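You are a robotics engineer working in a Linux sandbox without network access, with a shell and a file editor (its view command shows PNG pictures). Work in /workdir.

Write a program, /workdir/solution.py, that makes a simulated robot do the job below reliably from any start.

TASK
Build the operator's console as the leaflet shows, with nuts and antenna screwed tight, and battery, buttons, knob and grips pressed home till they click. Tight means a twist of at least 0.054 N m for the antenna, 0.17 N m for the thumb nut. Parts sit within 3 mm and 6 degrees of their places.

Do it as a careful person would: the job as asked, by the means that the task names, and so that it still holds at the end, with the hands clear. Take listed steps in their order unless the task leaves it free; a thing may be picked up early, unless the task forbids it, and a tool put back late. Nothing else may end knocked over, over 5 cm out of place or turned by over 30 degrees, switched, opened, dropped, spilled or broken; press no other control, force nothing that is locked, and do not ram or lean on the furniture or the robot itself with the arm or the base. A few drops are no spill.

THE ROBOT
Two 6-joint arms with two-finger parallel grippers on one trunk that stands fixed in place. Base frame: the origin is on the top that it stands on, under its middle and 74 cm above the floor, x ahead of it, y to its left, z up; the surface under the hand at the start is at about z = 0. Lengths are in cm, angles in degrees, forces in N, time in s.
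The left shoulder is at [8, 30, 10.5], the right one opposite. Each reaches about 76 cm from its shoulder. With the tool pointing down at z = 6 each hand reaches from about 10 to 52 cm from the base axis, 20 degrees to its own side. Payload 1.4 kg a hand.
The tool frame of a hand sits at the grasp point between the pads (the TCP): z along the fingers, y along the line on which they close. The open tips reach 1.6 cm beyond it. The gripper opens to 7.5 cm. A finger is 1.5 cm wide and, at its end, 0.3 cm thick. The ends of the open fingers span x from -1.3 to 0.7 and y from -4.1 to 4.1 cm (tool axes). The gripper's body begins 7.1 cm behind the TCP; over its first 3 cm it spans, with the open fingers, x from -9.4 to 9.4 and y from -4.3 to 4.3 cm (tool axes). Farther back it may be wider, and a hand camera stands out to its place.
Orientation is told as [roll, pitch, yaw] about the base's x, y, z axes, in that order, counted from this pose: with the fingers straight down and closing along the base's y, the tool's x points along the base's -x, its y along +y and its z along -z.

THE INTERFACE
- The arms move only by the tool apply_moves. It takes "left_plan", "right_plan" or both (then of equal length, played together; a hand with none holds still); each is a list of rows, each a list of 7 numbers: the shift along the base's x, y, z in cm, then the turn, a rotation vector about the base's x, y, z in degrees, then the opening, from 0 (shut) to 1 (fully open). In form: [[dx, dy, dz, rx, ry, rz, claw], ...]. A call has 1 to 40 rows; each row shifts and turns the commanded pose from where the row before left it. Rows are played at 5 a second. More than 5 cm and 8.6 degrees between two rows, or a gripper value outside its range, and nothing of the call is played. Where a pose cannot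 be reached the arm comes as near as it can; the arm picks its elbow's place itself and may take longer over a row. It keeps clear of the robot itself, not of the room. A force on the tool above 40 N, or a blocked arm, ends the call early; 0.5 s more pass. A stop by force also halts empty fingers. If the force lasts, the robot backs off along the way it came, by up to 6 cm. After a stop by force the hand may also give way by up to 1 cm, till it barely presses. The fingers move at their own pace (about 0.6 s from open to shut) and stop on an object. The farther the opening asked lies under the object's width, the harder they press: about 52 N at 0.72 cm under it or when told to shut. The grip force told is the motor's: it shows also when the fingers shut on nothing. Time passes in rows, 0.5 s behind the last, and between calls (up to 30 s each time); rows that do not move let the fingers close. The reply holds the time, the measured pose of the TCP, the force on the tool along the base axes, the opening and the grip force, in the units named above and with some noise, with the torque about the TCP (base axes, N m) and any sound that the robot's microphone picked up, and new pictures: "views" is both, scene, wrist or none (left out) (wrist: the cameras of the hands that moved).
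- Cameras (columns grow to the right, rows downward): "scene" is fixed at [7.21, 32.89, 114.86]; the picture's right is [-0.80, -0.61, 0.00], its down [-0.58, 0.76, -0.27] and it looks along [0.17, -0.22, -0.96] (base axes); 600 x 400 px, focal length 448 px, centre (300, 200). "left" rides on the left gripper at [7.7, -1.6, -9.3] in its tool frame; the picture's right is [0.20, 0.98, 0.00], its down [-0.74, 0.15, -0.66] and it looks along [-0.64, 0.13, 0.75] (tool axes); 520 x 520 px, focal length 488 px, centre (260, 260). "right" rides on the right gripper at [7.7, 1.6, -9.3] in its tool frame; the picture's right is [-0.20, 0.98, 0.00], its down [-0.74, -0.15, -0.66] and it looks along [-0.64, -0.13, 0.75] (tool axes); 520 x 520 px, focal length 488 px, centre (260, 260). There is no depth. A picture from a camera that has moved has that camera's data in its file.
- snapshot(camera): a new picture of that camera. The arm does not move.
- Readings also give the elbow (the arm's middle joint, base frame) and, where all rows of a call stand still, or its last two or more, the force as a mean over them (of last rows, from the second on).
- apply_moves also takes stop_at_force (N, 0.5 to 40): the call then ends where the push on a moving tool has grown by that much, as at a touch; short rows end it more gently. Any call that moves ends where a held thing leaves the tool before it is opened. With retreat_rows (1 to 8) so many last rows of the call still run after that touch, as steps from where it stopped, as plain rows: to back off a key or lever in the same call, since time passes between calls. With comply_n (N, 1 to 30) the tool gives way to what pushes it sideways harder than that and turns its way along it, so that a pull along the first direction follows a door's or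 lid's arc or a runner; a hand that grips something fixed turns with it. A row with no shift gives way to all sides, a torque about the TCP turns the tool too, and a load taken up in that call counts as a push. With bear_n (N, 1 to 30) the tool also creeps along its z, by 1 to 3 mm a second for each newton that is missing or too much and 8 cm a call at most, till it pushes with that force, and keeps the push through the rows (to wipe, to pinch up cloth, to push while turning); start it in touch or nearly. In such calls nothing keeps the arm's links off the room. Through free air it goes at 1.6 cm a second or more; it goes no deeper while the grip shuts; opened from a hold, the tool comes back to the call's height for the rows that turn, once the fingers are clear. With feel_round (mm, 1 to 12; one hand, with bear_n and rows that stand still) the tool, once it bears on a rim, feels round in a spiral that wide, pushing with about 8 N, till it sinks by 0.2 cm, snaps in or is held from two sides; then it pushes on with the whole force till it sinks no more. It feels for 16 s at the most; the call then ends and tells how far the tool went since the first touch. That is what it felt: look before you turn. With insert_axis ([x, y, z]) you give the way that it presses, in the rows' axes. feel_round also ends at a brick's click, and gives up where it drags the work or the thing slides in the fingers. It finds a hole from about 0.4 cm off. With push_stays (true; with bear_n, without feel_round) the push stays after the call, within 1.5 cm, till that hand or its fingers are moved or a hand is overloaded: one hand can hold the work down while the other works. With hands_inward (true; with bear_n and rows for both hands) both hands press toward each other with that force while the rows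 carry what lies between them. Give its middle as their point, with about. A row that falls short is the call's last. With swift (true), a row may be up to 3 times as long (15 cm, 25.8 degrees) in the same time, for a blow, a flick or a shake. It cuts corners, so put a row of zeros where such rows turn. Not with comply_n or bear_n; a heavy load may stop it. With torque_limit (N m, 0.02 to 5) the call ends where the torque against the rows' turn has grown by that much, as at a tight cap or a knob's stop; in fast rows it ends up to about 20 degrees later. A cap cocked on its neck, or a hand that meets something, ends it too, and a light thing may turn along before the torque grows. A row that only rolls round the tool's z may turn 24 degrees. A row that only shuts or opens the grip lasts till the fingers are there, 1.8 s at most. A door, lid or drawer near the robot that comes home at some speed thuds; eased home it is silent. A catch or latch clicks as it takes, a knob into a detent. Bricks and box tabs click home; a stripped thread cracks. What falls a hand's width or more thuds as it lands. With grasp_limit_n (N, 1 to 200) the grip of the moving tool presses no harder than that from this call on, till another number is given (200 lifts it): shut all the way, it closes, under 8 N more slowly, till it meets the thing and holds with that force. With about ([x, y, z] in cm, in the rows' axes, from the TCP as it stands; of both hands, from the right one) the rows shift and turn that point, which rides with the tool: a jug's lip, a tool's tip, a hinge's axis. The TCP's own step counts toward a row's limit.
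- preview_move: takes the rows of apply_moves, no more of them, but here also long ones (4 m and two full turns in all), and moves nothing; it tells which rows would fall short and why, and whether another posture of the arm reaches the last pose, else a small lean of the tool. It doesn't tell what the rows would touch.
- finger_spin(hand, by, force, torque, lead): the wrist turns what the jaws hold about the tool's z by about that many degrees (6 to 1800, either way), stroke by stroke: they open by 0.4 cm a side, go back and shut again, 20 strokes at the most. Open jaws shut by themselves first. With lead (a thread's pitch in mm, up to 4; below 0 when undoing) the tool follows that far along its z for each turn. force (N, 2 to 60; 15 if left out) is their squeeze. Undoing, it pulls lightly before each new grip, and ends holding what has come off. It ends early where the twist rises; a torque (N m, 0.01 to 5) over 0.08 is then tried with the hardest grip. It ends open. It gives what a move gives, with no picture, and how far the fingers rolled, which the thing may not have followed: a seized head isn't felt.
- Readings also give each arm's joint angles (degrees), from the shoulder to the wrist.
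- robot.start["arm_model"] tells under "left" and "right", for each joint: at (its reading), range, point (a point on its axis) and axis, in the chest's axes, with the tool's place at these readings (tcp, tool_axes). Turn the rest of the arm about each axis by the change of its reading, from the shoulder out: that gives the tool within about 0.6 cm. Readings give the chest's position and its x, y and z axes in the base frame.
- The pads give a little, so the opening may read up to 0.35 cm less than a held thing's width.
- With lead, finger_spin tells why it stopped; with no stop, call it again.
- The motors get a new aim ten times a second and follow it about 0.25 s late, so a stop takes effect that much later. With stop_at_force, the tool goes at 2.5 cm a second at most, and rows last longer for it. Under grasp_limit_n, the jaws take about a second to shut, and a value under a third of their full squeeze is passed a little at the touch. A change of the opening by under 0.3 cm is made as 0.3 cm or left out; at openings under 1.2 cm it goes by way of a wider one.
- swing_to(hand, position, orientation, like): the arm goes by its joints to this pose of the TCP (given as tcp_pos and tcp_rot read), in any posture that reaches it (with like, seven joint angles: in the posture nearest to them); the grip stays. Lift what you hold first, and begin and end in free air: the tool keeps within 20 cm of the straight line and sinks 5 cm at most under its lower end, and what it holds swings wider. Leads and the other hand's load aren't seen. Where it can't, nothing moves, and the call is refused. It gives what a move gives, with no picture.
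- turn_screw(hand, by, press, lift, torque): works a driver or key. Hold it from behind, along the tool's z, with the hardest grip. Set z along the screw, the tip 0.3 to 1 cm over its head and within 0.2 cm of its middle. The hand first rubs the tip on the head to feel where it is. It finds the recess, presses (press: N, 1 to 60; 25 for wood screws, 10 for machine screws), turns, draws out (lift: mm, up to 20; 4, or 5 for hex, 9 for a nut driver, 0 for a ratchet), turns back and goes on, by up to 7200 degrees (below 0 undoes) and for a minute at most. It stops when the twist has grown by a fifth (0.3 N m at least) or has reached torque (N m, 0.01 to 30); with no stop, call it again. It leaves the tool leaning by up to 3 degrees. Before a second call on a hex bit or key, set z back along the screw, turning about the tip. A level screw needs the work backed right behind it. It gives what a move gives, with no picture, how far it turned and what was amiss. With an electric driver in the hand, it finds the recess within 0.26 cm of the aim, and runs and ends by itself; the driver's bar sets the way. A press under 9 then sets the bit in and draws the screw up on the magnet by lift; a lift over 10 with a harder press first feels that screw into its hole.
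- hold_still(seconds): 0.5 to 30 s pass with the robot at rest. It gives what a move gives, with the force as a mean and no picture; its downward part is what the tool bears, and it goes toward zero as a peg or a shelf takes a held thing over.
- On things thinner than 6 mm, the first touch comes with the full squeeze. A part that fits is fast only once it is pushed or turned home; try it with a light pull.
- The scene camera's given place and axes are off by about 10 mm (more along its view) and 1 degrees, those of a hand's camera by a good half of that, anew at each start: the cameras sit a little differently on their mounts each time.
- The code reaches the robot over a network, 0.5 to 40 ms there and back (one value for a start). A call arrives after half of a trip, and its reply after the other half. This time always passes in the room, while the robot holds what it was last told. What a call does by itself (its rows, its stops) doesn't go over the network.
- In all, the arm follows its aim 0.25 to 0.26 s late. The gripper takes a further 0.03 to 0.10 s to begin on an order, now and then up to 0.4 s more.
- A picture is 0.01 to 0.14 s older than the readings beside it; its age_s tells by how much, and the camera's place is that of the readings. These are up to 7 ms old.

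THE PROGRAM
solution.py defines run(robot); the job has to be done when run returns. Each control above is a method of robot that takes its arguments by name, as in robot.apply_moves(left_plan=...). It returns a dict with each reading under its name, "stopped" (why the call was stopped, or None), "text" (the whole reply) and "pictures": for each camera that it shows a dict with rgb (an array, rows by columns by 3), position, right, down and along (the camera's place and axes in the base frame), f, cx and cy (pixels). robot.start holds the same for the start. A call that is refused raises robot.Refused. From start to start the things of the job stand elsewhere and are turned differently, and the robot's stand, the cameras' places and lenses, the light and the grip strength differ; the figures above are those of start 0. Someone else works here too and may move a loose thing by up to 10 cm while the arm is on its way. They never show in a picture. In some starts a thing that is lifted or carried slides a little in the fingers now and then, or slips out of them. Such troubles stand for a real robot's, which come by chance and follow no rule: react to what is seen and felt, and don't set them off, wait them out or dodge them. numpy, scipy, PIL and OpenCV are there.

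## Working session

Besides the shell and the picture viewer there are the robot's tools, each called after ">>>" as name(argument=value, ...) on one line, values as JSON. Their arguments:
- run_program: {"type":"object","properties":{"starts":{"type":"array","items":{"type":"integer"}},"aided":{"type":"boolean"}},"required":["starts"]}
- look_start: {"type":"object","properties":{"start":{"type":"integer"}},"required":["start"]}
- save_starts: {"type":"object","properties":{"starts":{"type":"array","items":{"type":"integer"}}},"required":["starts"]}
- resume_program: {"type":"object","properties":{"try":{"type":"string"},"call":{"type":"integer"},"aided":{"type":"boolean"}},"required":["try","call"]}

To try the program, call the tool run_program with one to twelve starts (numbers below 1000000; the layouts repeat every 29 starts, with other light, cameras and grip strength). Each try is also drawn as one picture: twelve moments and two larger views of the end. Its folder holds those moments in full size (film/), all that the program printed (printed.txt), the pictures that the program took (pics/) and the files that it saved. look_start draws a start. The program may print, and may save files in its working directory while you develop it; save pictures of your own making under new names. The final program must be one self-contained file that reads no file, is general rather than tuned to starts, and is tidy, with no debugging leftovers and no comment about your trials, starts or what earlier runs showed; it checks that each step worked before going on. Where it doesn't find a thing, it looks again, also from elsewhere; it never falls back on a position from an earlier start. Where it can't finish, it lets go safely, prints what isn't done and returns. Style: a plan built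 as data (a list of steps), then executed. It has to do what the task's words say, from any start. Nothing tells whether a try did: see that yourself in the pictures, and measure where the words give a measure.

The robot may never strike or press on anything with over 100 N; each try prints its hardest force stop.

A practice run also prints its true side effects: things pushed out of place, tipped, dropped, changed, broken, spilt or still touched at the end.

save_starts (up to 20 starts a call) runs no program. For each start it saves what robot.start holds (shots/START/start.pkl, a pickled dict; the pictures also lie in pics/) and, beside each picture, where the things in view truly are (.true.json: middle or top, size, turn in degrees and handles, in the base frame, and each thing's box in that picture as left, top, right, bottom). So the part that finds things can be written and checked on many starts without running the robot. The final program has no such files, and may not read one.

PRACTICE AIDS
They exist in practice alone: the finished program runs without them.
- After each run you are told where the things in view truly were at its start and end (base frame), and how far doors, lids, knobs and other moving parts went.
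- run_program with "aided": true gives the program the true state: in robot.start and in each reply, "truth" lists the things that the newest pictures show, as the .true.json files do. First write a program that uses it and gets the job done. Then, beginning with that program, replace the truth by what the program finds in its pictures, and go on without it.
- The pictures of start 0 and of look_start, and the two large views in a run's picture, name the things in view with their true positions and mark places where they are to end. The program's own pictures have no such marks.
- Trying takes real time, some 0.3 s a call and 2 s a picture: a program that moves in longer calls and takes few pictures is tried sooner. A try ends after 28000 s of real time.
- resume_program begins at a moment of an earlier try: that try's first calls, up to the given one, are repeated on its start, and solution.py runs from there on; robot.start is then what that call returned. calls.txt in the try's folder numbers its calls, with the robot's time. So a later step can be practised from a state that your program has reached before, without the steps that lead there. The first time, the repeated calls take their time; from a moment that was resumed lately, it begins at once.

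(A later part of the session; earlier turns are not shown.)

```bash
cd /workdir; wc -l src/*.py; cat src/i_job.py
```

```text
   156 src/a_geom.py
   163 src/b_parts.py
   244 src/c_vision.py
    79 src/d_arm.py
   386 src/e_world.py
   275 src/f_hand.py
   167 src/g_paths.py
   185 src/h_plan.py
   463 src/i_job.py
  2118 total
# ----------------------------------------------------------------------------------------------
# The job
# ----------------------------------------------------------------------------------------------

LOOKOUTS = [(31, 8), (13, 11), (46, 8), (47, 26), (33, 25), (22, 32), (13, 50), (30, 46), (47, 44), (44, 58), (28, 60)]
SIDELONG = [turn([0, 0, bearing]) @ turn([0, 36, 0]) @ -UP for bearing in (0, 120, 240)]
PITCH, IDLE_TWIST = 0.1, 0.05


class Job:
    def __init__(self, robot):
        self.robot, self.world = robot, World()
        self.arms = [Arm(robot, self.world, name) for name in ("left", "right")]
        self.wall = max(45, robot.start["left_tcp_pos"][1] + 8)

    def begin(self):
        for arm in self.arms:
            self.look(arm, self.robot.start)
            arm.swing(arm.q)
        glimpses = [look.glimpses() for look in self.survey() if look]
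        for end in (-30, 30):
            self.world.place_leaflet(glimpses)
            if look := self.view(carry(self.world.ground(self.world.leaflet), [end, 0, 0])):
                glimpses.append(look.glimpses())
        self.world.place_leaflet(glimpses)
        with suppress(Trouble):
            self.find("ball in its dish")

    def room(self, arm, but=None):
        return Room(arm, self.wall, but)

    def look(self, arm, reply=None, touching=False):
        reply = reply if reply and arm.name in reply.get("pictures", {}) else self.robot.snapshot(camera=arm.name)
        look = Look(self.world, arm, reply["pictures"][arm.name])
        look.track_all()
        if arm.held and not look.holding and (arm.opening < 0.25 or not touching):
            shown(look)  #dbg
            raise Trouble("the part has moved in the fingers")
        look.discover()
        if self.world.case.known:
            self.wall = self.world.frame(self.world.case)[1, 3] + 58
        shown(look)  #dbg
        return look

    def cloud(self, arm):
        cloud = hand_cloud(max(arm.opening, arm.claw * WIDEST))
        return np.vstack([cloud, part_cloud(arm.held.kind, arm.grip())]) if arm.held else cloud

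    def drive(self, arm, goal, level=CRUISE, **options):
        room, cloud = self.room(arm), self.cloud(arm)
        path = room.route(arm.link, goal, cloud, level)
        if path is None:
            first, second = room.route(arm.link, PARK, cloud, level), room.route(PARK, goal, cloud, level)
            if first is None or second is None:
                raise Trouble("there is no free way for the arm")
            path = first + second
        return arm.move(path, **options)

    def park(self, arm, turns=(45, 25, 0)):
        """Folds an arm away, turned outward as far as the wall allows."""
        postures = PARK - np.outer(turns, np.eye(6)[0])
        goal = postures[np.append(self.room(arm).clearance(postures, self.cloud(arm))[:-1] > 2.5, True).argmax()]
        if np.abs(arm.link - goal).max() > 5:
            try:
                self.drive(arm, goal)
            except Trouble:
                if arm.held or arm.height(PAD) < 6:
                    raise
                arm.swing(goal)

    def travel(self, arm, goal, level=CRUISE):
        """Moves an arm to a posture, with the other one out of the way, and looks."""
        self.park(self.arms[arm is self.arms[0]])
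        return self.look(arm, self.drive(arm, goal, level, views="wrist"))

    def view(self, spot, distance=34.0, arms=(), way=-UP):
        """Looks down on a spot of the table, with the nearer hand if none is named."""
        spot = np.array([*spot[:2], 0.0])
        for arm in arms or sorted(self.arms, key=lambda one: -one.side * spot[1])[:1 if abs(spot[1]) > 12 else 2]:
            for reach in (distance, 0.85 * distance, 1.15 * distance):
                posture = self.room(arm).viewpoint(spot, reach, way)
                if posture is not None:
                    arm.claw = 1.0
                    with suppress(Trouble):
                        return self.travel(arm, posture)
        note("NO VIEW", spot)  #dbg
        return None

    def survey(self, shift=0.0):
        """Yields looks at the table, side by side and from the middle outward."""
        for side in (1, -1):
            for x, y in LOOKOUTS:
                middle = self.world.state[self.world.case.slots[1]] if self.world.case.known else 0
                if abs(side * y - middle) < 56:
                    yield self.view([x + shift, side * (y + shift)])

    def find(self, name):
        """The loose things of a kind; looks again, closer and from elsewhere, until there is one."""
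        world = self.world
        for shift in (0, -5, 4):
            for way in (-UP, -UP, *SIDELONG):
                if world.hints[name] and world.loose(name, False):
                    world.hints[name].sort(key=lambda hint: hint[0])
                    self.view(world.hints[name].pop()[1], 27, way=way)
            world.hints[name].clear()
            if world.loose(name) or any(world.loose(name) for _ in self.survey(shift)):
                return world.loose(name)
            for thing in world.loose(name, False):
                thing.upset()
        raise Trouble(f"the {name} is nowhere to be seen")

    def inspect(self, thing):
        """Looks at a thing from three sides to tell whether it stands, or how it lies."""
        looks = (self.view(self.world.state[thing.slots], 26, way=way) for way in SIDELONG)
        fits = [list(look.attitudes(thing)) for look in looks if look]
        best = max(zip(*fits), key=lambda alike: sum(score for score, _, _ in alike), default=[(0, None, None)])
        score, place, rest = max(best, key=lambda one: one[0])
        rank(self, thing, fits)  #dbg
        if score < 6:
            self.world.lose(thing, self.world.state[thing.slots])
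            raise Trouble(f"the {thing.kind.name} cannot be made out")
        thing.rest, thing.known, thing.tumbled = rest, True, tilt_of(rest) > 1
        self.world.forget(thing.slots, place, (0.3, 0.3, 5))
        return thing

    def orient(self, arm):
        """Finds the console again for an arm that has missed it: either of the two may be off its place."""
        world, arm.oriented = self.world, False
        for distance, doubt in ((34, 0), (38, 0.3), (30, 0.6), (40, 1)):
            if not arm.oriented:
                world.loosen(np.r_[world.case.slots, arm.slots[OFFSETS]], doubt * np.r_[3, 3, 8, [1] * 6])
                self.view(world.frame(world.case)[:2, 3], distance, [arm])

    def base(self, step):
        """The thing that a step's part goes onto, and the part's place on it."""
        bases = [thing for thing in self.world.things if thing.kind.name == step.base and (thing.step or step.base == "case")]
        base = min(bases, key=lambda thing: norm(np.subtract(step.place, thing.step.place)) if thing.step else 0)
        return base, np.subtract(step.place, base.step.place if base.step else 0)

    def seat(self, step):
        base, place = self.base(step)
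        return self.world.ground(base) @ pose([*place, step.seat])

    def home_in(self, arm, target, point, gap, tolerance, lever=0.0):
        """Hovers gap above the pose target(), so that lowering the shoulder alone lands a point of the tool there."""
        look = None
        for count in range(7):
            goal = target()
            height = carry(goal, point)[2]
            miss = norm(arm.miss(goal, point, lever))
            tilt = tilt_of(goal @ inv(arm.tool(arm.lowered(arm.link, point, height))))
            far = arm.height(point) > height + gap + 0.6
            astray = miss > (0.5 if lever else 0.75) or tilt > (1.5 if far else 3 + 0.5 * count)
            note("  home", miss * 10, "over", arm.height(point) - height, "tilt", tilt)  #dbg
            if look and not astray and miss < 1.3 * tolerance and arm.height(point) > height + 0.15:
                break
            if astray:
                hover = arm.lowered(arm.posture(goal, arm.link)[0], point, height + gap)
                arm.move(self.room(arm).column(hover, arm.height(point) - height - gap)[::-1], 0.3)
            if not -0.25 < arm.height(point) - height - gap < 0.45:
                arm.sink(point, height + gap)
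            if look:
                with suppress(Unreachable):
                    arm.trim(goal, point, lever, tolerance)
            look = self.look(arm)
        return look

    def hover(self, grip, frame):
        """Looks at a pose of a part from above, with the hand ready for a grip on it."""
        grip.arm.claw = grip.opening / WIDEST
        return self.travel(grip.arm, self.room(grip.arm).column(grip.arm.posture(frame @ grip.tool)[0], 6.5)[-1])

    def pick(self, thing, grip):
        arm, world, kind = grip.arm, self.world, thing.kind
        before = world.frame(thing)
        thing.failures.append((self.arms.index(arm), (before @ grip.tool)[:3, :3]))
        if thing not in self.hover(grip, before).seen:
            world.lose(thing, before[:2, 3])

        def target():
            step = step_of(inv(before) @ world.frame(thing))
            if not thing.known or norm(step[:3]) > 2 or norm(step[3:]) > 30:
                thing.failures = thing.failures[:-1]
                raise Trouble(f"the {kind.name} is not where it was")
            return world.frame(thing) @ grip.tool

        if np.isinf(rate(self.room(arm, thing), target(), grip.opening, 1.5, -0.1)):
            raise Trouble(f"something is in the way of the {kind.name}")
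        self.home_in(arm, target, PAD, 0.6, 0.08, 2.0 if kind.period or thing.tumbled else 0.0)
        self.look(arm, arm.settle(PAD, carry(target(), PAD)[2], views="wrist"))
        if norm(arm.miss(target(), PAD, 0)) > 0.45:
            raise Trouble(f"the fingers are not round the middle of the {kind.name}")
        arm.pinch(thing)
        if not kind.period and not thing.tumbled:
            world.state[thing.slots[2]] += yaw_of(inv(world.frame(thing)) @ arm.tool() @ pose(axes=DOWN))
        look = Look(world, arm, self.robot.snapshot(camera=arm.name)["pictures"][arm.name])
        hold = look.taken(thing)
        if hold is None or abs(arm.opening - grip.width) > (1.1 if kind.soft else 0.6):
            raise Trouble(f"the fingers have not taken the {kind.name} properly")
        arm.held, arm.hold, thing.known = thing, hold, False
        arm.felt, arm.width = np.zeros(3), arm.opening
        note("GRIP", kind.name, arm.name, "opening", arm.opening, "pad in part", carry(inv(arm.grip()), PAD), "off", step_of(inv(grip.tool) @ inv(arm.grip())))  #dbg
        shown(look)  #dbg

    def bring(self, arm, frame, rise):
        """Carries the held part to rise above a pose or one that is as good; returns the turn between the two."""
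        kind = arm.held.kind
        turns = np.array([pose(axes=turn(yaw * frame[2, :3])) for yaw in range(0, 360, kind.period or 10)])
        for _ in range(4):
            room, grip = self.room(arm), arm.grip()
            tools = frame @ turns @ inv(grip)
            costs = np.min([rate(room, pose(UP * lift) @ tools, arm.opening + LET_GO, min(rise, 2.5) - lift) + 20 * lift
                            for lift in (0, 0.4)], axis=0)
            if not np.isfinite(costs.min()):
                raise Trouble("the hand cannot get there with this grip")
            if kind.tight and not arm.held.tumbled:
                costs -= 0.2 * np.cumprod([np.roll(np.isfinite(costs), count) for count in range(20)], axis=0).sum(0)
            best = costs.argmin()
            self.travel(arm, room.column(arm.posture(tools[best])[0], rise)[-1], 3)
            if norm(step_of(inv(grip) @ arm.grip()) / [1, 1, 1, 10, 10, 10]) < 0.5:
                return turns[best]
        raise Trouble("the part keeps sliding in the fingers")

    def let_go(self, arm):
        """Opens the fingers, rises and looks down."""
        arm.held = None
        if arm.pinching:
            arm.spread(LET_GO + (arm.pinching.kind.widths[0] if arm.pinching.kind.soft else arm.opening + 0.2))
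        return self.look(arm, arm.move(self.room(arm).column(arm.link, 6.5)[1:], 0.4, views="wrist"))

    def set_down(self, arm, frame):
        thing = arm.held
        frame = frame @ self.bring(arm, frame, 2.5)
        point = arm.grip()[:3, 3]
        arm.move(self.room(arm).column(arm.posture(frame @ inv(arm.grip()), arm.link)[0], 2)[::-1], 0.2, False)
        arm.sink(point, frame[2, 3] - 0.2, 2)
        arm.relax()
        there = arm.tool() @ arm.grip()
        self.world.put(thing, [*there[:2, 3], yaw_of(there)], (0.3, 0.3, 3))
        if thing.tumbled:
            self.world.lose(thing, there[:2, 3])
        self.let_go(arm)

    def plan(self, step):
        """The best way to a step's seat for one of its parts; where there is none, the parts get a closer look."""
        for gape in GAPES:
            things = [thing for thing in self.world.things if thing.step == step] or self.find(step.part)
            things = [thing for thing in things if not thing.tumbled] or [self.inspect(things[0])]
            if any(feet_near(self.world.frame(thing)) for thing in things):
                for arm in self.arms:
                    self.park(arm)
            plan = min((Planner([self.room(arm, thing) for arm in self.arms], thing, self.seat(step), step, gape)
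                        for thing in things), key=lambda one: one.cost)
            note("PLAN", step.part, plan.cost, plan.grip.arm.name, plan.frame[:2, 3], "lean", np.degrees(np.arcsin(-plan.grip.tool[2, :2])), None if plan.relay is None else plan.relay[:2, 3], gape)  #dbg
            if np.isfinite(plan.cost):
                return plan
            self.view(plan.frame[:2, 3], 27)
        raise Trouble(f"no grip suits the {step.part}")

    def fetch(self, step):
        """Takes a step's part in a grip with which it can be fitted; returns the arm that has it."""
        for _ in range(6):
            plan = self.plan(step)
            arm = plan.grip.arm
            if step.gate and plan.relay is None:
                arm.oriented = False
                self.hover(plan.grip, self.seat(step))
                if not arm.oriented:
                    raise Astray(arm)
            self.pick(plan.thing, plan.grip)
            if plan.relay is None:
                return arm
            self.set_down(arm, plan.relay)
        raise Trouble(f"the {step.part} cannot be brought to its place")

    def engage(self, arm, step):
        """Brings the held part into its pocket or onto its pin. A first touch beside a pin's middle tells its height."""
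        thing, lever, arm.oriented = arm.held, arm.held.kind.lever, bool(step.gate)
        turned = self.bring(arm, self.seat(step), max(step.entry + 1.8, step.gate + 2.4) - step.seat)

        def approach(height, aside, gap, tolerance):
            def target():
                return self.seat(step) @ turned @ pose(UP * (height - step.seat)) @ inv(arm.grip()) @ pose([0, aside, 0])
            self.home_in(arm, target, arm.grip()[:3, 3], gap, tolerance, lever)
            if not arm.oriented:
                raise Astray(arm)

        def sunk():
            """How far under the entry the part seems to have got."""
            self.look(arm, arm.play([arm.aim], views="wrist"), True)
            note("SUNK", step.part, aside, "below entry", step.entry - arm.level(), step_of(inv(self.seat(step) @ turned) @ arm.tool() @ arm.grip()))  #dbg
            tell(self, arm.reply, [step.part])  #dbg
            return step.entry - arm.level()

        if step.gate:
            approach(step.gate, 0, 1.1, 0.15)
            arm.sink(arm.grip()[:3, 3], step.gate - 0.7)
        asides = [0.55, -0.65] if step.base != "case" or step.action == "screw" else []
        least, arm.clicked = 0.45, False
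        for _ in range(6):
            aside = asides.pop(0) if asides else 0
            approach(step.entry, aside, 0.6, 0.12 if aside else 0.05)
            reach, force = (0.5, 3) if aside else (0.4 if step.action == "screw" else 0.8, 4)
            arm.sink(arm.grip()[:3, 3], step.entry - reach, force)
            under = sunk()
            if arm.clicked or not aside and (under > least or arm.wiggle(lever)):
                base, place = self.base(step)
                rest = pose(UP * (step.entry - (under if under > least else sunk())))
                self.world.put(thing, [*place, yaw_of(turned)], (0.06, 0.06, 0.3 + 0.8 / max(lever, 1)), rest, base)
                thing.step, thing.known = step, False
                return
            if under < 0.35 or not aside:
                ray, asides = unit(arm.hold[:3, 3]), []
                arm.felt += ray * (under - 0.06) / (arm.camera()[2, :3] @ ray)
            least = 0.23
            arm.sink(arm.grip()[:3, 3], step.entry + 0.7)
        raise Trouble(f"the {step.part} does not go in")

    def lay(self, arm, step):
        kind = arm.held.kind
        for _ in range(3):
            arm.push(max(arm.level() - step.seat, 0), 3)
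            reply = arm.reply  #dbg
            note("PUSH lay", step_of(inv(self.seat(step)) @ arm.tool() @ arm.grip()), reply[arm.name + "_force"])  #dbg
            tell(self, reply, [step.part])  #dbg
            if kind.soft or arm.level() < step.seat + 0.45:
                return
            arm.push(0.2, 3)
            if not arm.wiggle(kind.lever):
                break
        arm.held.step = None
        raise Trouble(f"the {step.part} does not go down")

    def press(self, arm, step):
        for force in (8, 14, 17, 20):
            if arm.clicked:
                return
            arm.push(0.2, force, upright=force > 14)
            reply = arm.reply  #dbg
            note("PUSH", force, step_of(inv(self.seat(step)) @ arm.tool() @ arm.grip()), reply[arm.name + "_force"])  #dbg
            tell(self, reply, [step.part])  #dbg
        if not arm.clicked:
            arm.held.step = None
            raise Trouble(f"the {step.part} does not click")

    def stroke(self, arm, point, twists, enough, pace):
        """Turns what the hand grips as far as the wrist goes, a little at a time; returns the angle and the twist."""
        postures, done, twist = arm.orbit(arm.tool(), carry(arm.tool(), point), -1)[1:], 0, 0.0
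        while done < len(postures) and twist < enough:
            part = postures[done:done + (1 if twist > 0.05 else pace)]
            twists.append(arm.move(part, 0.95, False)[arm.name + "_torque"][2])
            done, twist = done + len(part), twists[-1] - np.median(twists)
            note("SPUN", done * NOTCH, "twist", twist, twists[-1], arm.reply[arm.name + "_force"], "pad", arm.height(PAD))  #dbg
            tell(self, arm.reply, ["thumb nut", "antenna"])  #dbg
        return done * NOTCH, twist

    def regrip(self, arm, thing):
        """Opens the fingers round a part on its thread, turns them back and shuts them again."""
        width, height = arm.opening, thing.rest[2, 3] + thing.kind.level
        arm.relax()
        arm.held = None
        arm.spread(width + 2.0)

        def target():
            yaw = yaw_of(arm.tool() @ pose(axes=DOWN))
            return pose([*self.world.ground(thing)[:2, 3], height], turn([0, 0, yaw]) @ DOWN) @ pose(-PAD)

        look = self.look(arm, arm.move(arm.orbit(target(), carry(target(), PAD), 1), free=False, views="wrist"))
        note("SPUN back", carry(arm.tool(), PAD) - carry(target(), PAD), "rest", thing.rest[2, 3])  #dbg
        look.gauge(thing)  #dbg
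        if abs(arm.height(PAD) - height) > 0.25:
            arm.settle(PAD, height)
        arm.trim(target(), PAD, 0, 0.15)
        arm.pinch(thing)
        note("SPUN grip", carry(arm.tool(), PAD) - carry(target(), PAD), arm.opening)  #dbg
        if abs(arm.opening - width) > 0.35:
            raise Trouble(f"the fingers have missed the {thing.kind.name}")

    def screw(self, arm, step):
        thing, point, twists = arm.held, arm.grip()[:3, 3], [IDLE_TWIST] * 5
        enough, height = thing.kind.tight + 0.11, thing.rest[2, 3]
        arm.relax()
        for _ in range(120):
            angle, twist = self.stroke(arm, point, twists, enough, 4 if height > step.seat + 0.17 else 2)
            height -= PITCH * angle / 360
            thing.rest[2, 3], point = max(height, step.seat), PAD
            note("STROKE", angle, height, twist)  #dbg
            if twist >= enough:
                return
            if height < step.seat - 0.5:
                break
            self.regrip(arm, thing)
        raise Trouble(f"the {step.part} does not get tight")

    def leave(self, arm, thing):
        """Lets go of a fitted part and checks, by how far the hand got and by a picture, that it is down on its seat."""
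        step = thing.step
        felt = arm.level() - step.seat if step.action == "lay" and not thing.kind.soft else 0.0
        arm.relax()
        look = self.let_go(arm)
        thing.rest[2, 3], thing.known = step.seat, True
        match = look.gauge(thing)
        if match.edges < 0.45:
            match = (self.view(self.seat(step)[:2, 3], 30) or look).gauge(thing)
        if match.edges < 0.3 and step.action == "lay":
            self.world.lose(thing, self.seat(step)[:2, 3])
            raise Trouble(f"the {step.part} is not in its place")
        if felt + match.step[2] > 0.8:
            raise Trouble(f"the {step.part} is not down on its seat")

    def install(self, step):
        """Does one step of the plan, anew from what is seen where something goes wrong; tells whether it is done."""
        for _ in range(8):
            try:
                arm = self.fetch(step)
                thing = arm.held
                if not thing.step:
                    self.engage(arm, step)
                getattr(self, step.action)(arm, step)
                self.leave(arm, thing)
                tell(self, arm.reply, [step.part])  #dbg
                note("DONE", step.part)  #dbg
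                return True
            except (Trouble, self.robot.Refused) as trouble:
                note("TROUBLE", str(trouble))  #dbg
                self.recover(step)
                if isinstance(trouble, Astray):
                    self.orient(*trouble.args)
        return False

    def recover(self, step):
        """Leaves the hands empty and in free air."""
        for arm in self.arms:
            thing = arm.held
            if arm.pinching:
                with suppress(Trouble):
                    arm.relax()
            if thing and not thing.step:
                places = free_places(self.room(arm), thing.kind, [arm], arm.tool()[:2, 3])
                for frame in [*islice(places, 6), self.world.ground(thing)]:
                    with suppress(Trouble):
                        if arm.held and arm.opening > 0.25 and self.look(arm):
                            self.set_down(arm, frame @ thing.rest if thing.tumbled else frame)
                if arm.held:
                    self.world.lose(thing, arm.tool()[:2, 3])
            if arm.pinching or arm.height(PAD) < CRUISE:
                with suppress(Trouble):
                    self.let_go(arm)
        for thing in self.world.things:
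            thing.known |= thing.step == step
            if thing.kind.name == step.part and not thing.parent:
                thing.upset()


def run(robot):
    job, undone = Job(robot), list(PLAN)
    job.begin()
    while undone and job.install(undone[0]):
        undone.pop(0)
    for arm in job.arms:
        with suppress(Trouble, robot.Refused):
            job.park(arm)
    print("Not done: " + ", ".join(step.part for step in undone) if undone else "The console is built.")
```

```bash
cd /workdir; cat src/h_plan.py
```

```text
# ----------------------------------------------------------------------------------------------
# The plan, in the leaflet's order
# ----------------------------------------------------------------------------------------------

# A part goes onto a base at a place in the console; its underside first meets that at entry and ends at seat.
# A wide part has to pass other things closely before that, from the height gate on.
Step = namedtuple("Step", "part base place entry seat action gate", defaults=[0.0])

PLAN = [
    *[Step("joystick module", "case", at, POCKET, FLOOR, "lay") for at in STICKS],
    Step("radio module", "case", RADIO, POCKET, FLOOR, "lay"),
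    Step("battery", "case", BATTERY, POCKET, FLOOR, "press"),
    Step("circuit board", "case", (0, 0), 2.1, STANDOFF, "lay", RIM),
    Step("face panel", "case", (0, 0), STUD, RIM, "lay", STICK),
    *[Step("thumb nut", "case", at, STUD, FACE, "screw") for at in STUDS],
    Step("antenna", "radio module", RADIO, STEM, 4.5, "screw"),
    *[Step(name + " button", "circuit board", at, STEM, 4.6, "press") for name, (_, at) in KEYS.items()],
    Step("stop button", "circuit board", STOP, STEM, 4.6, "press"),
    Step("dial knob", "circuit board", DIAL, STEM, 4.5, "press"),
    *[Step("dust boot", "joystick module", at, STICK, FACE, "lay") for at in STICKS],
    *[Step("ball grip", "joystick module", at, STICK, 7.0, "press") for at in STICKS],
]


# ----------------------------------------------------------------------------------------------
# Choosing a hand and a grip, and a place to set a part down where no single grip will do
# ----------------------------------------------------------------------------------------------

LEANS = np.array([0, 8, -8, 16, -16, 25, -25, 35, -35, 45, -45])
SWINGS, LOW_SWINGS = np.array([turn([0, -lean, 0]) @ DOWN for lean in range(-60, 71, 5)]), slice(5, 22)
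LEAN_COST = {"lay": 0.08, "press": 0.25, "screw": 1e3}
RELAY_COST = 9.0
GAPES, LET_GO = (1.8, 1.0), 0.8
Grip = namedtuple("Grip", "arm tool width opening")


def grips_of(kind):
    """Poses of the tool on a part, and the part's width there, as (like turns, unlike turns, leans) arrays."""
    yaws = np.arange(0, 360, 90 if kind.period else 15).reshape(-1, max(kind.period // 90, 1))
    levels = np.maximum(kind.level, 0.8 + 0.5 * np.sin(np.radians(np.abs(LEANS))))
    tools = np.array([[pose(UP * level, turn([0, 0, yaw]) @ turn([0, -lean, 0]) @ DOWN) @ pose(-PAD)
                       for lean, level in zip(LEANS, levels)] for yaw in yaws.ravel()]).reshape(*yaws.shape, -1, 4, 4)
    widths = np.array(kind.widths)[yaws // 90 % len(kind.widths)]
    return tools, np.broadcast_to(widths[..., None], tools.shape[:3])


def fallen_grips_of(kind, rest):
    """The same for a part that has fallen: the jaws close across the way in which it has tipped, or along it."""
    x, y, z = carry(rest, UP * kind.waist)
    yaws = range(0, 360, 180 if kind.soft or kind.shape.corners[:, 2].max() > 5 else 90)
    levels = np.maximum(z, 0.8 + 0.45 * np.sin(np.radians(np.abs(LEANS))))
    tools = inv(rest) @ [[[pose([x, y, level], turn([0, 0, yaw]) @ turn([0, -lean, 0]) @ DOWN) @ pose(-PAD)
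                           for lean, level in zip(LEANS, levels)] for yaw in yaws]]
    return tools, np.ptp(tools[..., :3, 1] @ kind.shape.corners.T, axis=-1).round(1)


def tilt_cost(tilts):
    return 0.5 * np.subtract(tilts, 8).clip(0)


def rate(room, tools, openings, rise, spare=0.12):
    """The costs of working at these poses of the tool, coming straight down from rise above them."""
    arm, flat = room.arm, tools.reshape(-1, 4, 4)
    openings, costs = np.broadcast_to(openings, tools.shape[:-2]).ravel(), np.full(len(flat), np.inf)
    postures, margins = arm.posture(flat)
    least = 1.5 + 12 * spare
    usable = np.flatnonzero(margins > least)
    if len(usable):
        margins[usable] = np.minimum(margins[usable], arm.posture(pose(UP * rise) @ flat[usable], postures[usable])[1])
        usable = usable[margins[usable] > least]
    for opening in np.unique(openings[usable]):
        chosen = usable[openings[usable] == opening]
        balls = room.balls(postures[chosen], hand_cloud(opening))
        shifts = [np.pad(room.retreat(flat[chosen], height), ((0, 0), (0, 1)))[:, None] for height in (0, 1.5, 4)]
        gaps = np.min([room.gaps(balls + shift, table=False).min(1) for shift in shifts], axis=0)
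        sight = np.degrees(np.arccos(-(flat[chosen] @ arm.mount())[:, 2, 2]))
        cost = 25 / margins[chosen] + 8 * (1 - gaps).clip(0) ** 2 + (sight - 45).clip(0) / 5
        costs[chosen] = np.where(np.minimum(gaps, (balls[..., 2] - balls[..., 3]).min(1)) > spare, cost, np.inf)
    return costs.reshape(tools.shape[:-2])


def free_places(room, kind, arms, near):
    """Free places on the table for a thing, those first that suit these arms."""
    frames = np.array([pose([x, y, 0], yaw=yaw) for x in range(13, 50, 2) for y in range(-48, 49, 2)
                       for yaw in range(0, kind.period or 1, 30)])
    spots = frames[:, :2, 3]
    strain = sum(((np.linalg.norm(spots - arm.chain.pivots[0, :2], axis=1) - 33) / 6) ** 2 for arm in arms)
    strain += np.linalg.norm(spots - near, axis=1) / 20
    length, width = kind.shape.corners[:, :2, None].max(0)
    cloud = np.array([(*x, *y, 0.3) for x in between(-length, length, 2) for y in between(-width, width, 2)])
    chosen = []
    for frame in frames[strain.argsort()]:
        if all(norm(frame[:2, 3] - other[:2, 3]) > 3.5 or abs(yaw_of(inv(frame) @ other)) > 20 for other in chosen):
            gap = room.gaps(np.c_[carry(frame, cloud), np.zeros(len(cloud))], table=False).min()
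            if gap > (1.6 if kind.shape.size > 10 else 2.2):
                chosen.append(frame)
                yield frame


class Planner:
    """The cheapest way for a loose thing to a seat: its cost, the grip and, if it needs one, a relay on the table."""

    def __init__(self, rooms, thing, seat, step, gape):
        self.rooms, self.thing, self.gape, self.asked = rooms, thing, gape, set()
        self.frame, self.relay = rooms[0].arm.world.frame(thing), None
        if thing.tumbled:
            self.plan_righting(thing.kind, thing.rest)
        else:
            self.plan_fitting(thing.kind, seat, step)

    def plan_fitting(self, kind, seat, step):
        rooms, rise = self.rooms, max(step.entry + 1, step.gate) - step.seat
        self.tools, self.widths = grips_of(kind)
        drops = np.array([rate(room, seat @ self.tools, self.widths + LET_GO, rise) for room in rooms])
        self.drops = drops.min(1) + LEAN_COST[step.action] * np.abs(LEANS)
        if kind.tight:
            self.drops += drops.min(1) + 90 / np.isfinite(drops).sum(1).clip(1) - 6
        self.picks = self.takes(self.tools)
        self.cost, self.grip = self.pair(self.picks, self.drops, self.tools, True)
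        if self.cost > self.drops.min() + RELAY_COST + 3:
            self.seek_relay(*self.awkward_picks())

    def plan_righting(self, kind, rest):
        """A fallen thing is turned up about the line of the jaws, as far as the hand can lean; its weight helps on."""
        tools, self.widths = fallen_grips_of(kind, rest)
        tilts = np.degrees(np.arccos(np.clip(tools[..., 2, :3] @ SWINGS[:, 2].T, -1, 1)))
        drops = tilt_cost(tilts[..., LOW_SWINGS].min(-1)) + np.where(LEANS > 25, np.inf, 0)
        first, self.grip = self.pair(self.takes(tools), drops, tools, True)
        arm, tool, width, _ = self.grip
        room, self.cost = self.rooms[arm is self.rooms[1].arm], np.inf
        rests = np.array([kind.shape.resting(axes @ tool[:3, :3].T) for axes in SWINGS])
        turned = np.array([[pose(yaw=yaw)] for yaw in range(0, 360, 30)]) @ rests
        places = (place for place in free_places(room, kind, [arm], self.frame[:2, 3]) if not yaw_of(place))
        for count, place in zip(range(60 if np.isfinite(first) else 0), places):
            outward = turned[..., :2, 2] @ unit(place[:2, 3] - arm.chain.pivots[0, :2])
            costs = rate(room, place @ turned @ tool, width + LET_GO, 2.5, 0.25)
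            costs += first + tilt_cost([tilt_of(one) for one in rests]) + 8 * outward.clip(0)
            if costs.min() < self.cost:
                self.cost, self.relay = costs.min(), place @ turned[np.unravel_index(costs.argmin(), costs.shape)]
            if count > 12 and np.isfinite(self.cost):
                return

    def on_table(self, frame, tools):
        return np.array([rate(room, frame @ tools, self.widths + self.gape, 1.5) for room in self.rooms])

    def takes(self, tools):
        """The costs of taking the thing where it is; grips like those that have failed cost more."""
        costs = self.on_table(self.frame, tools)
        for side, axes in self.thing.failures:
            costs[side] += 5 * (((self.frame @ tools)[..., :3, :3] * axes).sum((-1, -2)) > 2.85)
        return costs

    def awkward_picks(self):
        """Where the hand has no room to take a thing squarely, it tilts across its jaws."""
        anywhere = np.zeros(self.drops.shape)
        choices = [(self.pair(self.picks, anywhere, self.tools, True)[0], self.picks, self.tools)]
        for tilt in (9, -9, 16, -16) if choices[0][0] > 7 else ():
            tools = pose(UP * 0.025 * abs(tilt)) @ self.tools @ pose(PAD, turn([tilt, 0, 0])) @ pose(-PAD)
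            picks = self.takes(tools) + 3 + 0.25 * abs(tilt)
            choices.append((self.pair(picks, anywhere, tools, True)[0], picks, tools))
        return min(choices, key=lambda choice: choice[0])[1:]

    def pair(self, picks, drops, tools, ask=False):
        """The best grip for both ends of a carry. The robot may be asked whether its body leaves room for it."""
        while True:
            totals = picks + drops[:, None] + 0.03 * np.abs(LEANS)
            best = np.unravel_index(totals.argmin(), totals.shape)
            room, tool, width = self.rooms[best[0]], tools[best[1:]], self.widths[best[1:]]
            if not ask or np.isinf(totals[best]) or (room, tool.tobytes()) in self.asked:
                return totals[best], Grip(room.arm, tool, width, width + self.gape)
            self.asked.add((room, tool.tobytes()))
            picks[best] += room.risk(self.frame @ tool, width + self.gape)

    def seek_relay(self, picks, tools):
        least = picks.min() + self.drops.min() + RELAY_COST
        arms = [self.rooms[costs.reshape(2, -1).min(1).argmin()].arm for costs in (picks, self.drops)]
        places = free_places(self.rooms[0], self.thing.kind, arms, self.frame[:2, 3])
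        for count, frame in zip(range(60 if np.isfinite(least) else 0), places):
            there = self.on_table(frame, self.tools)
            first, grip = self.pair(picks, there.min(1), tools, True)
            cost = first + self.pair(there, self.drops, self.tools)[0] + RELAY_COST - 4
            if cost < self.cost:
                self.cost, self.grip, self.relay = cost, grip, frame
            if self.cost < least + 0.3 * count:
                return
```

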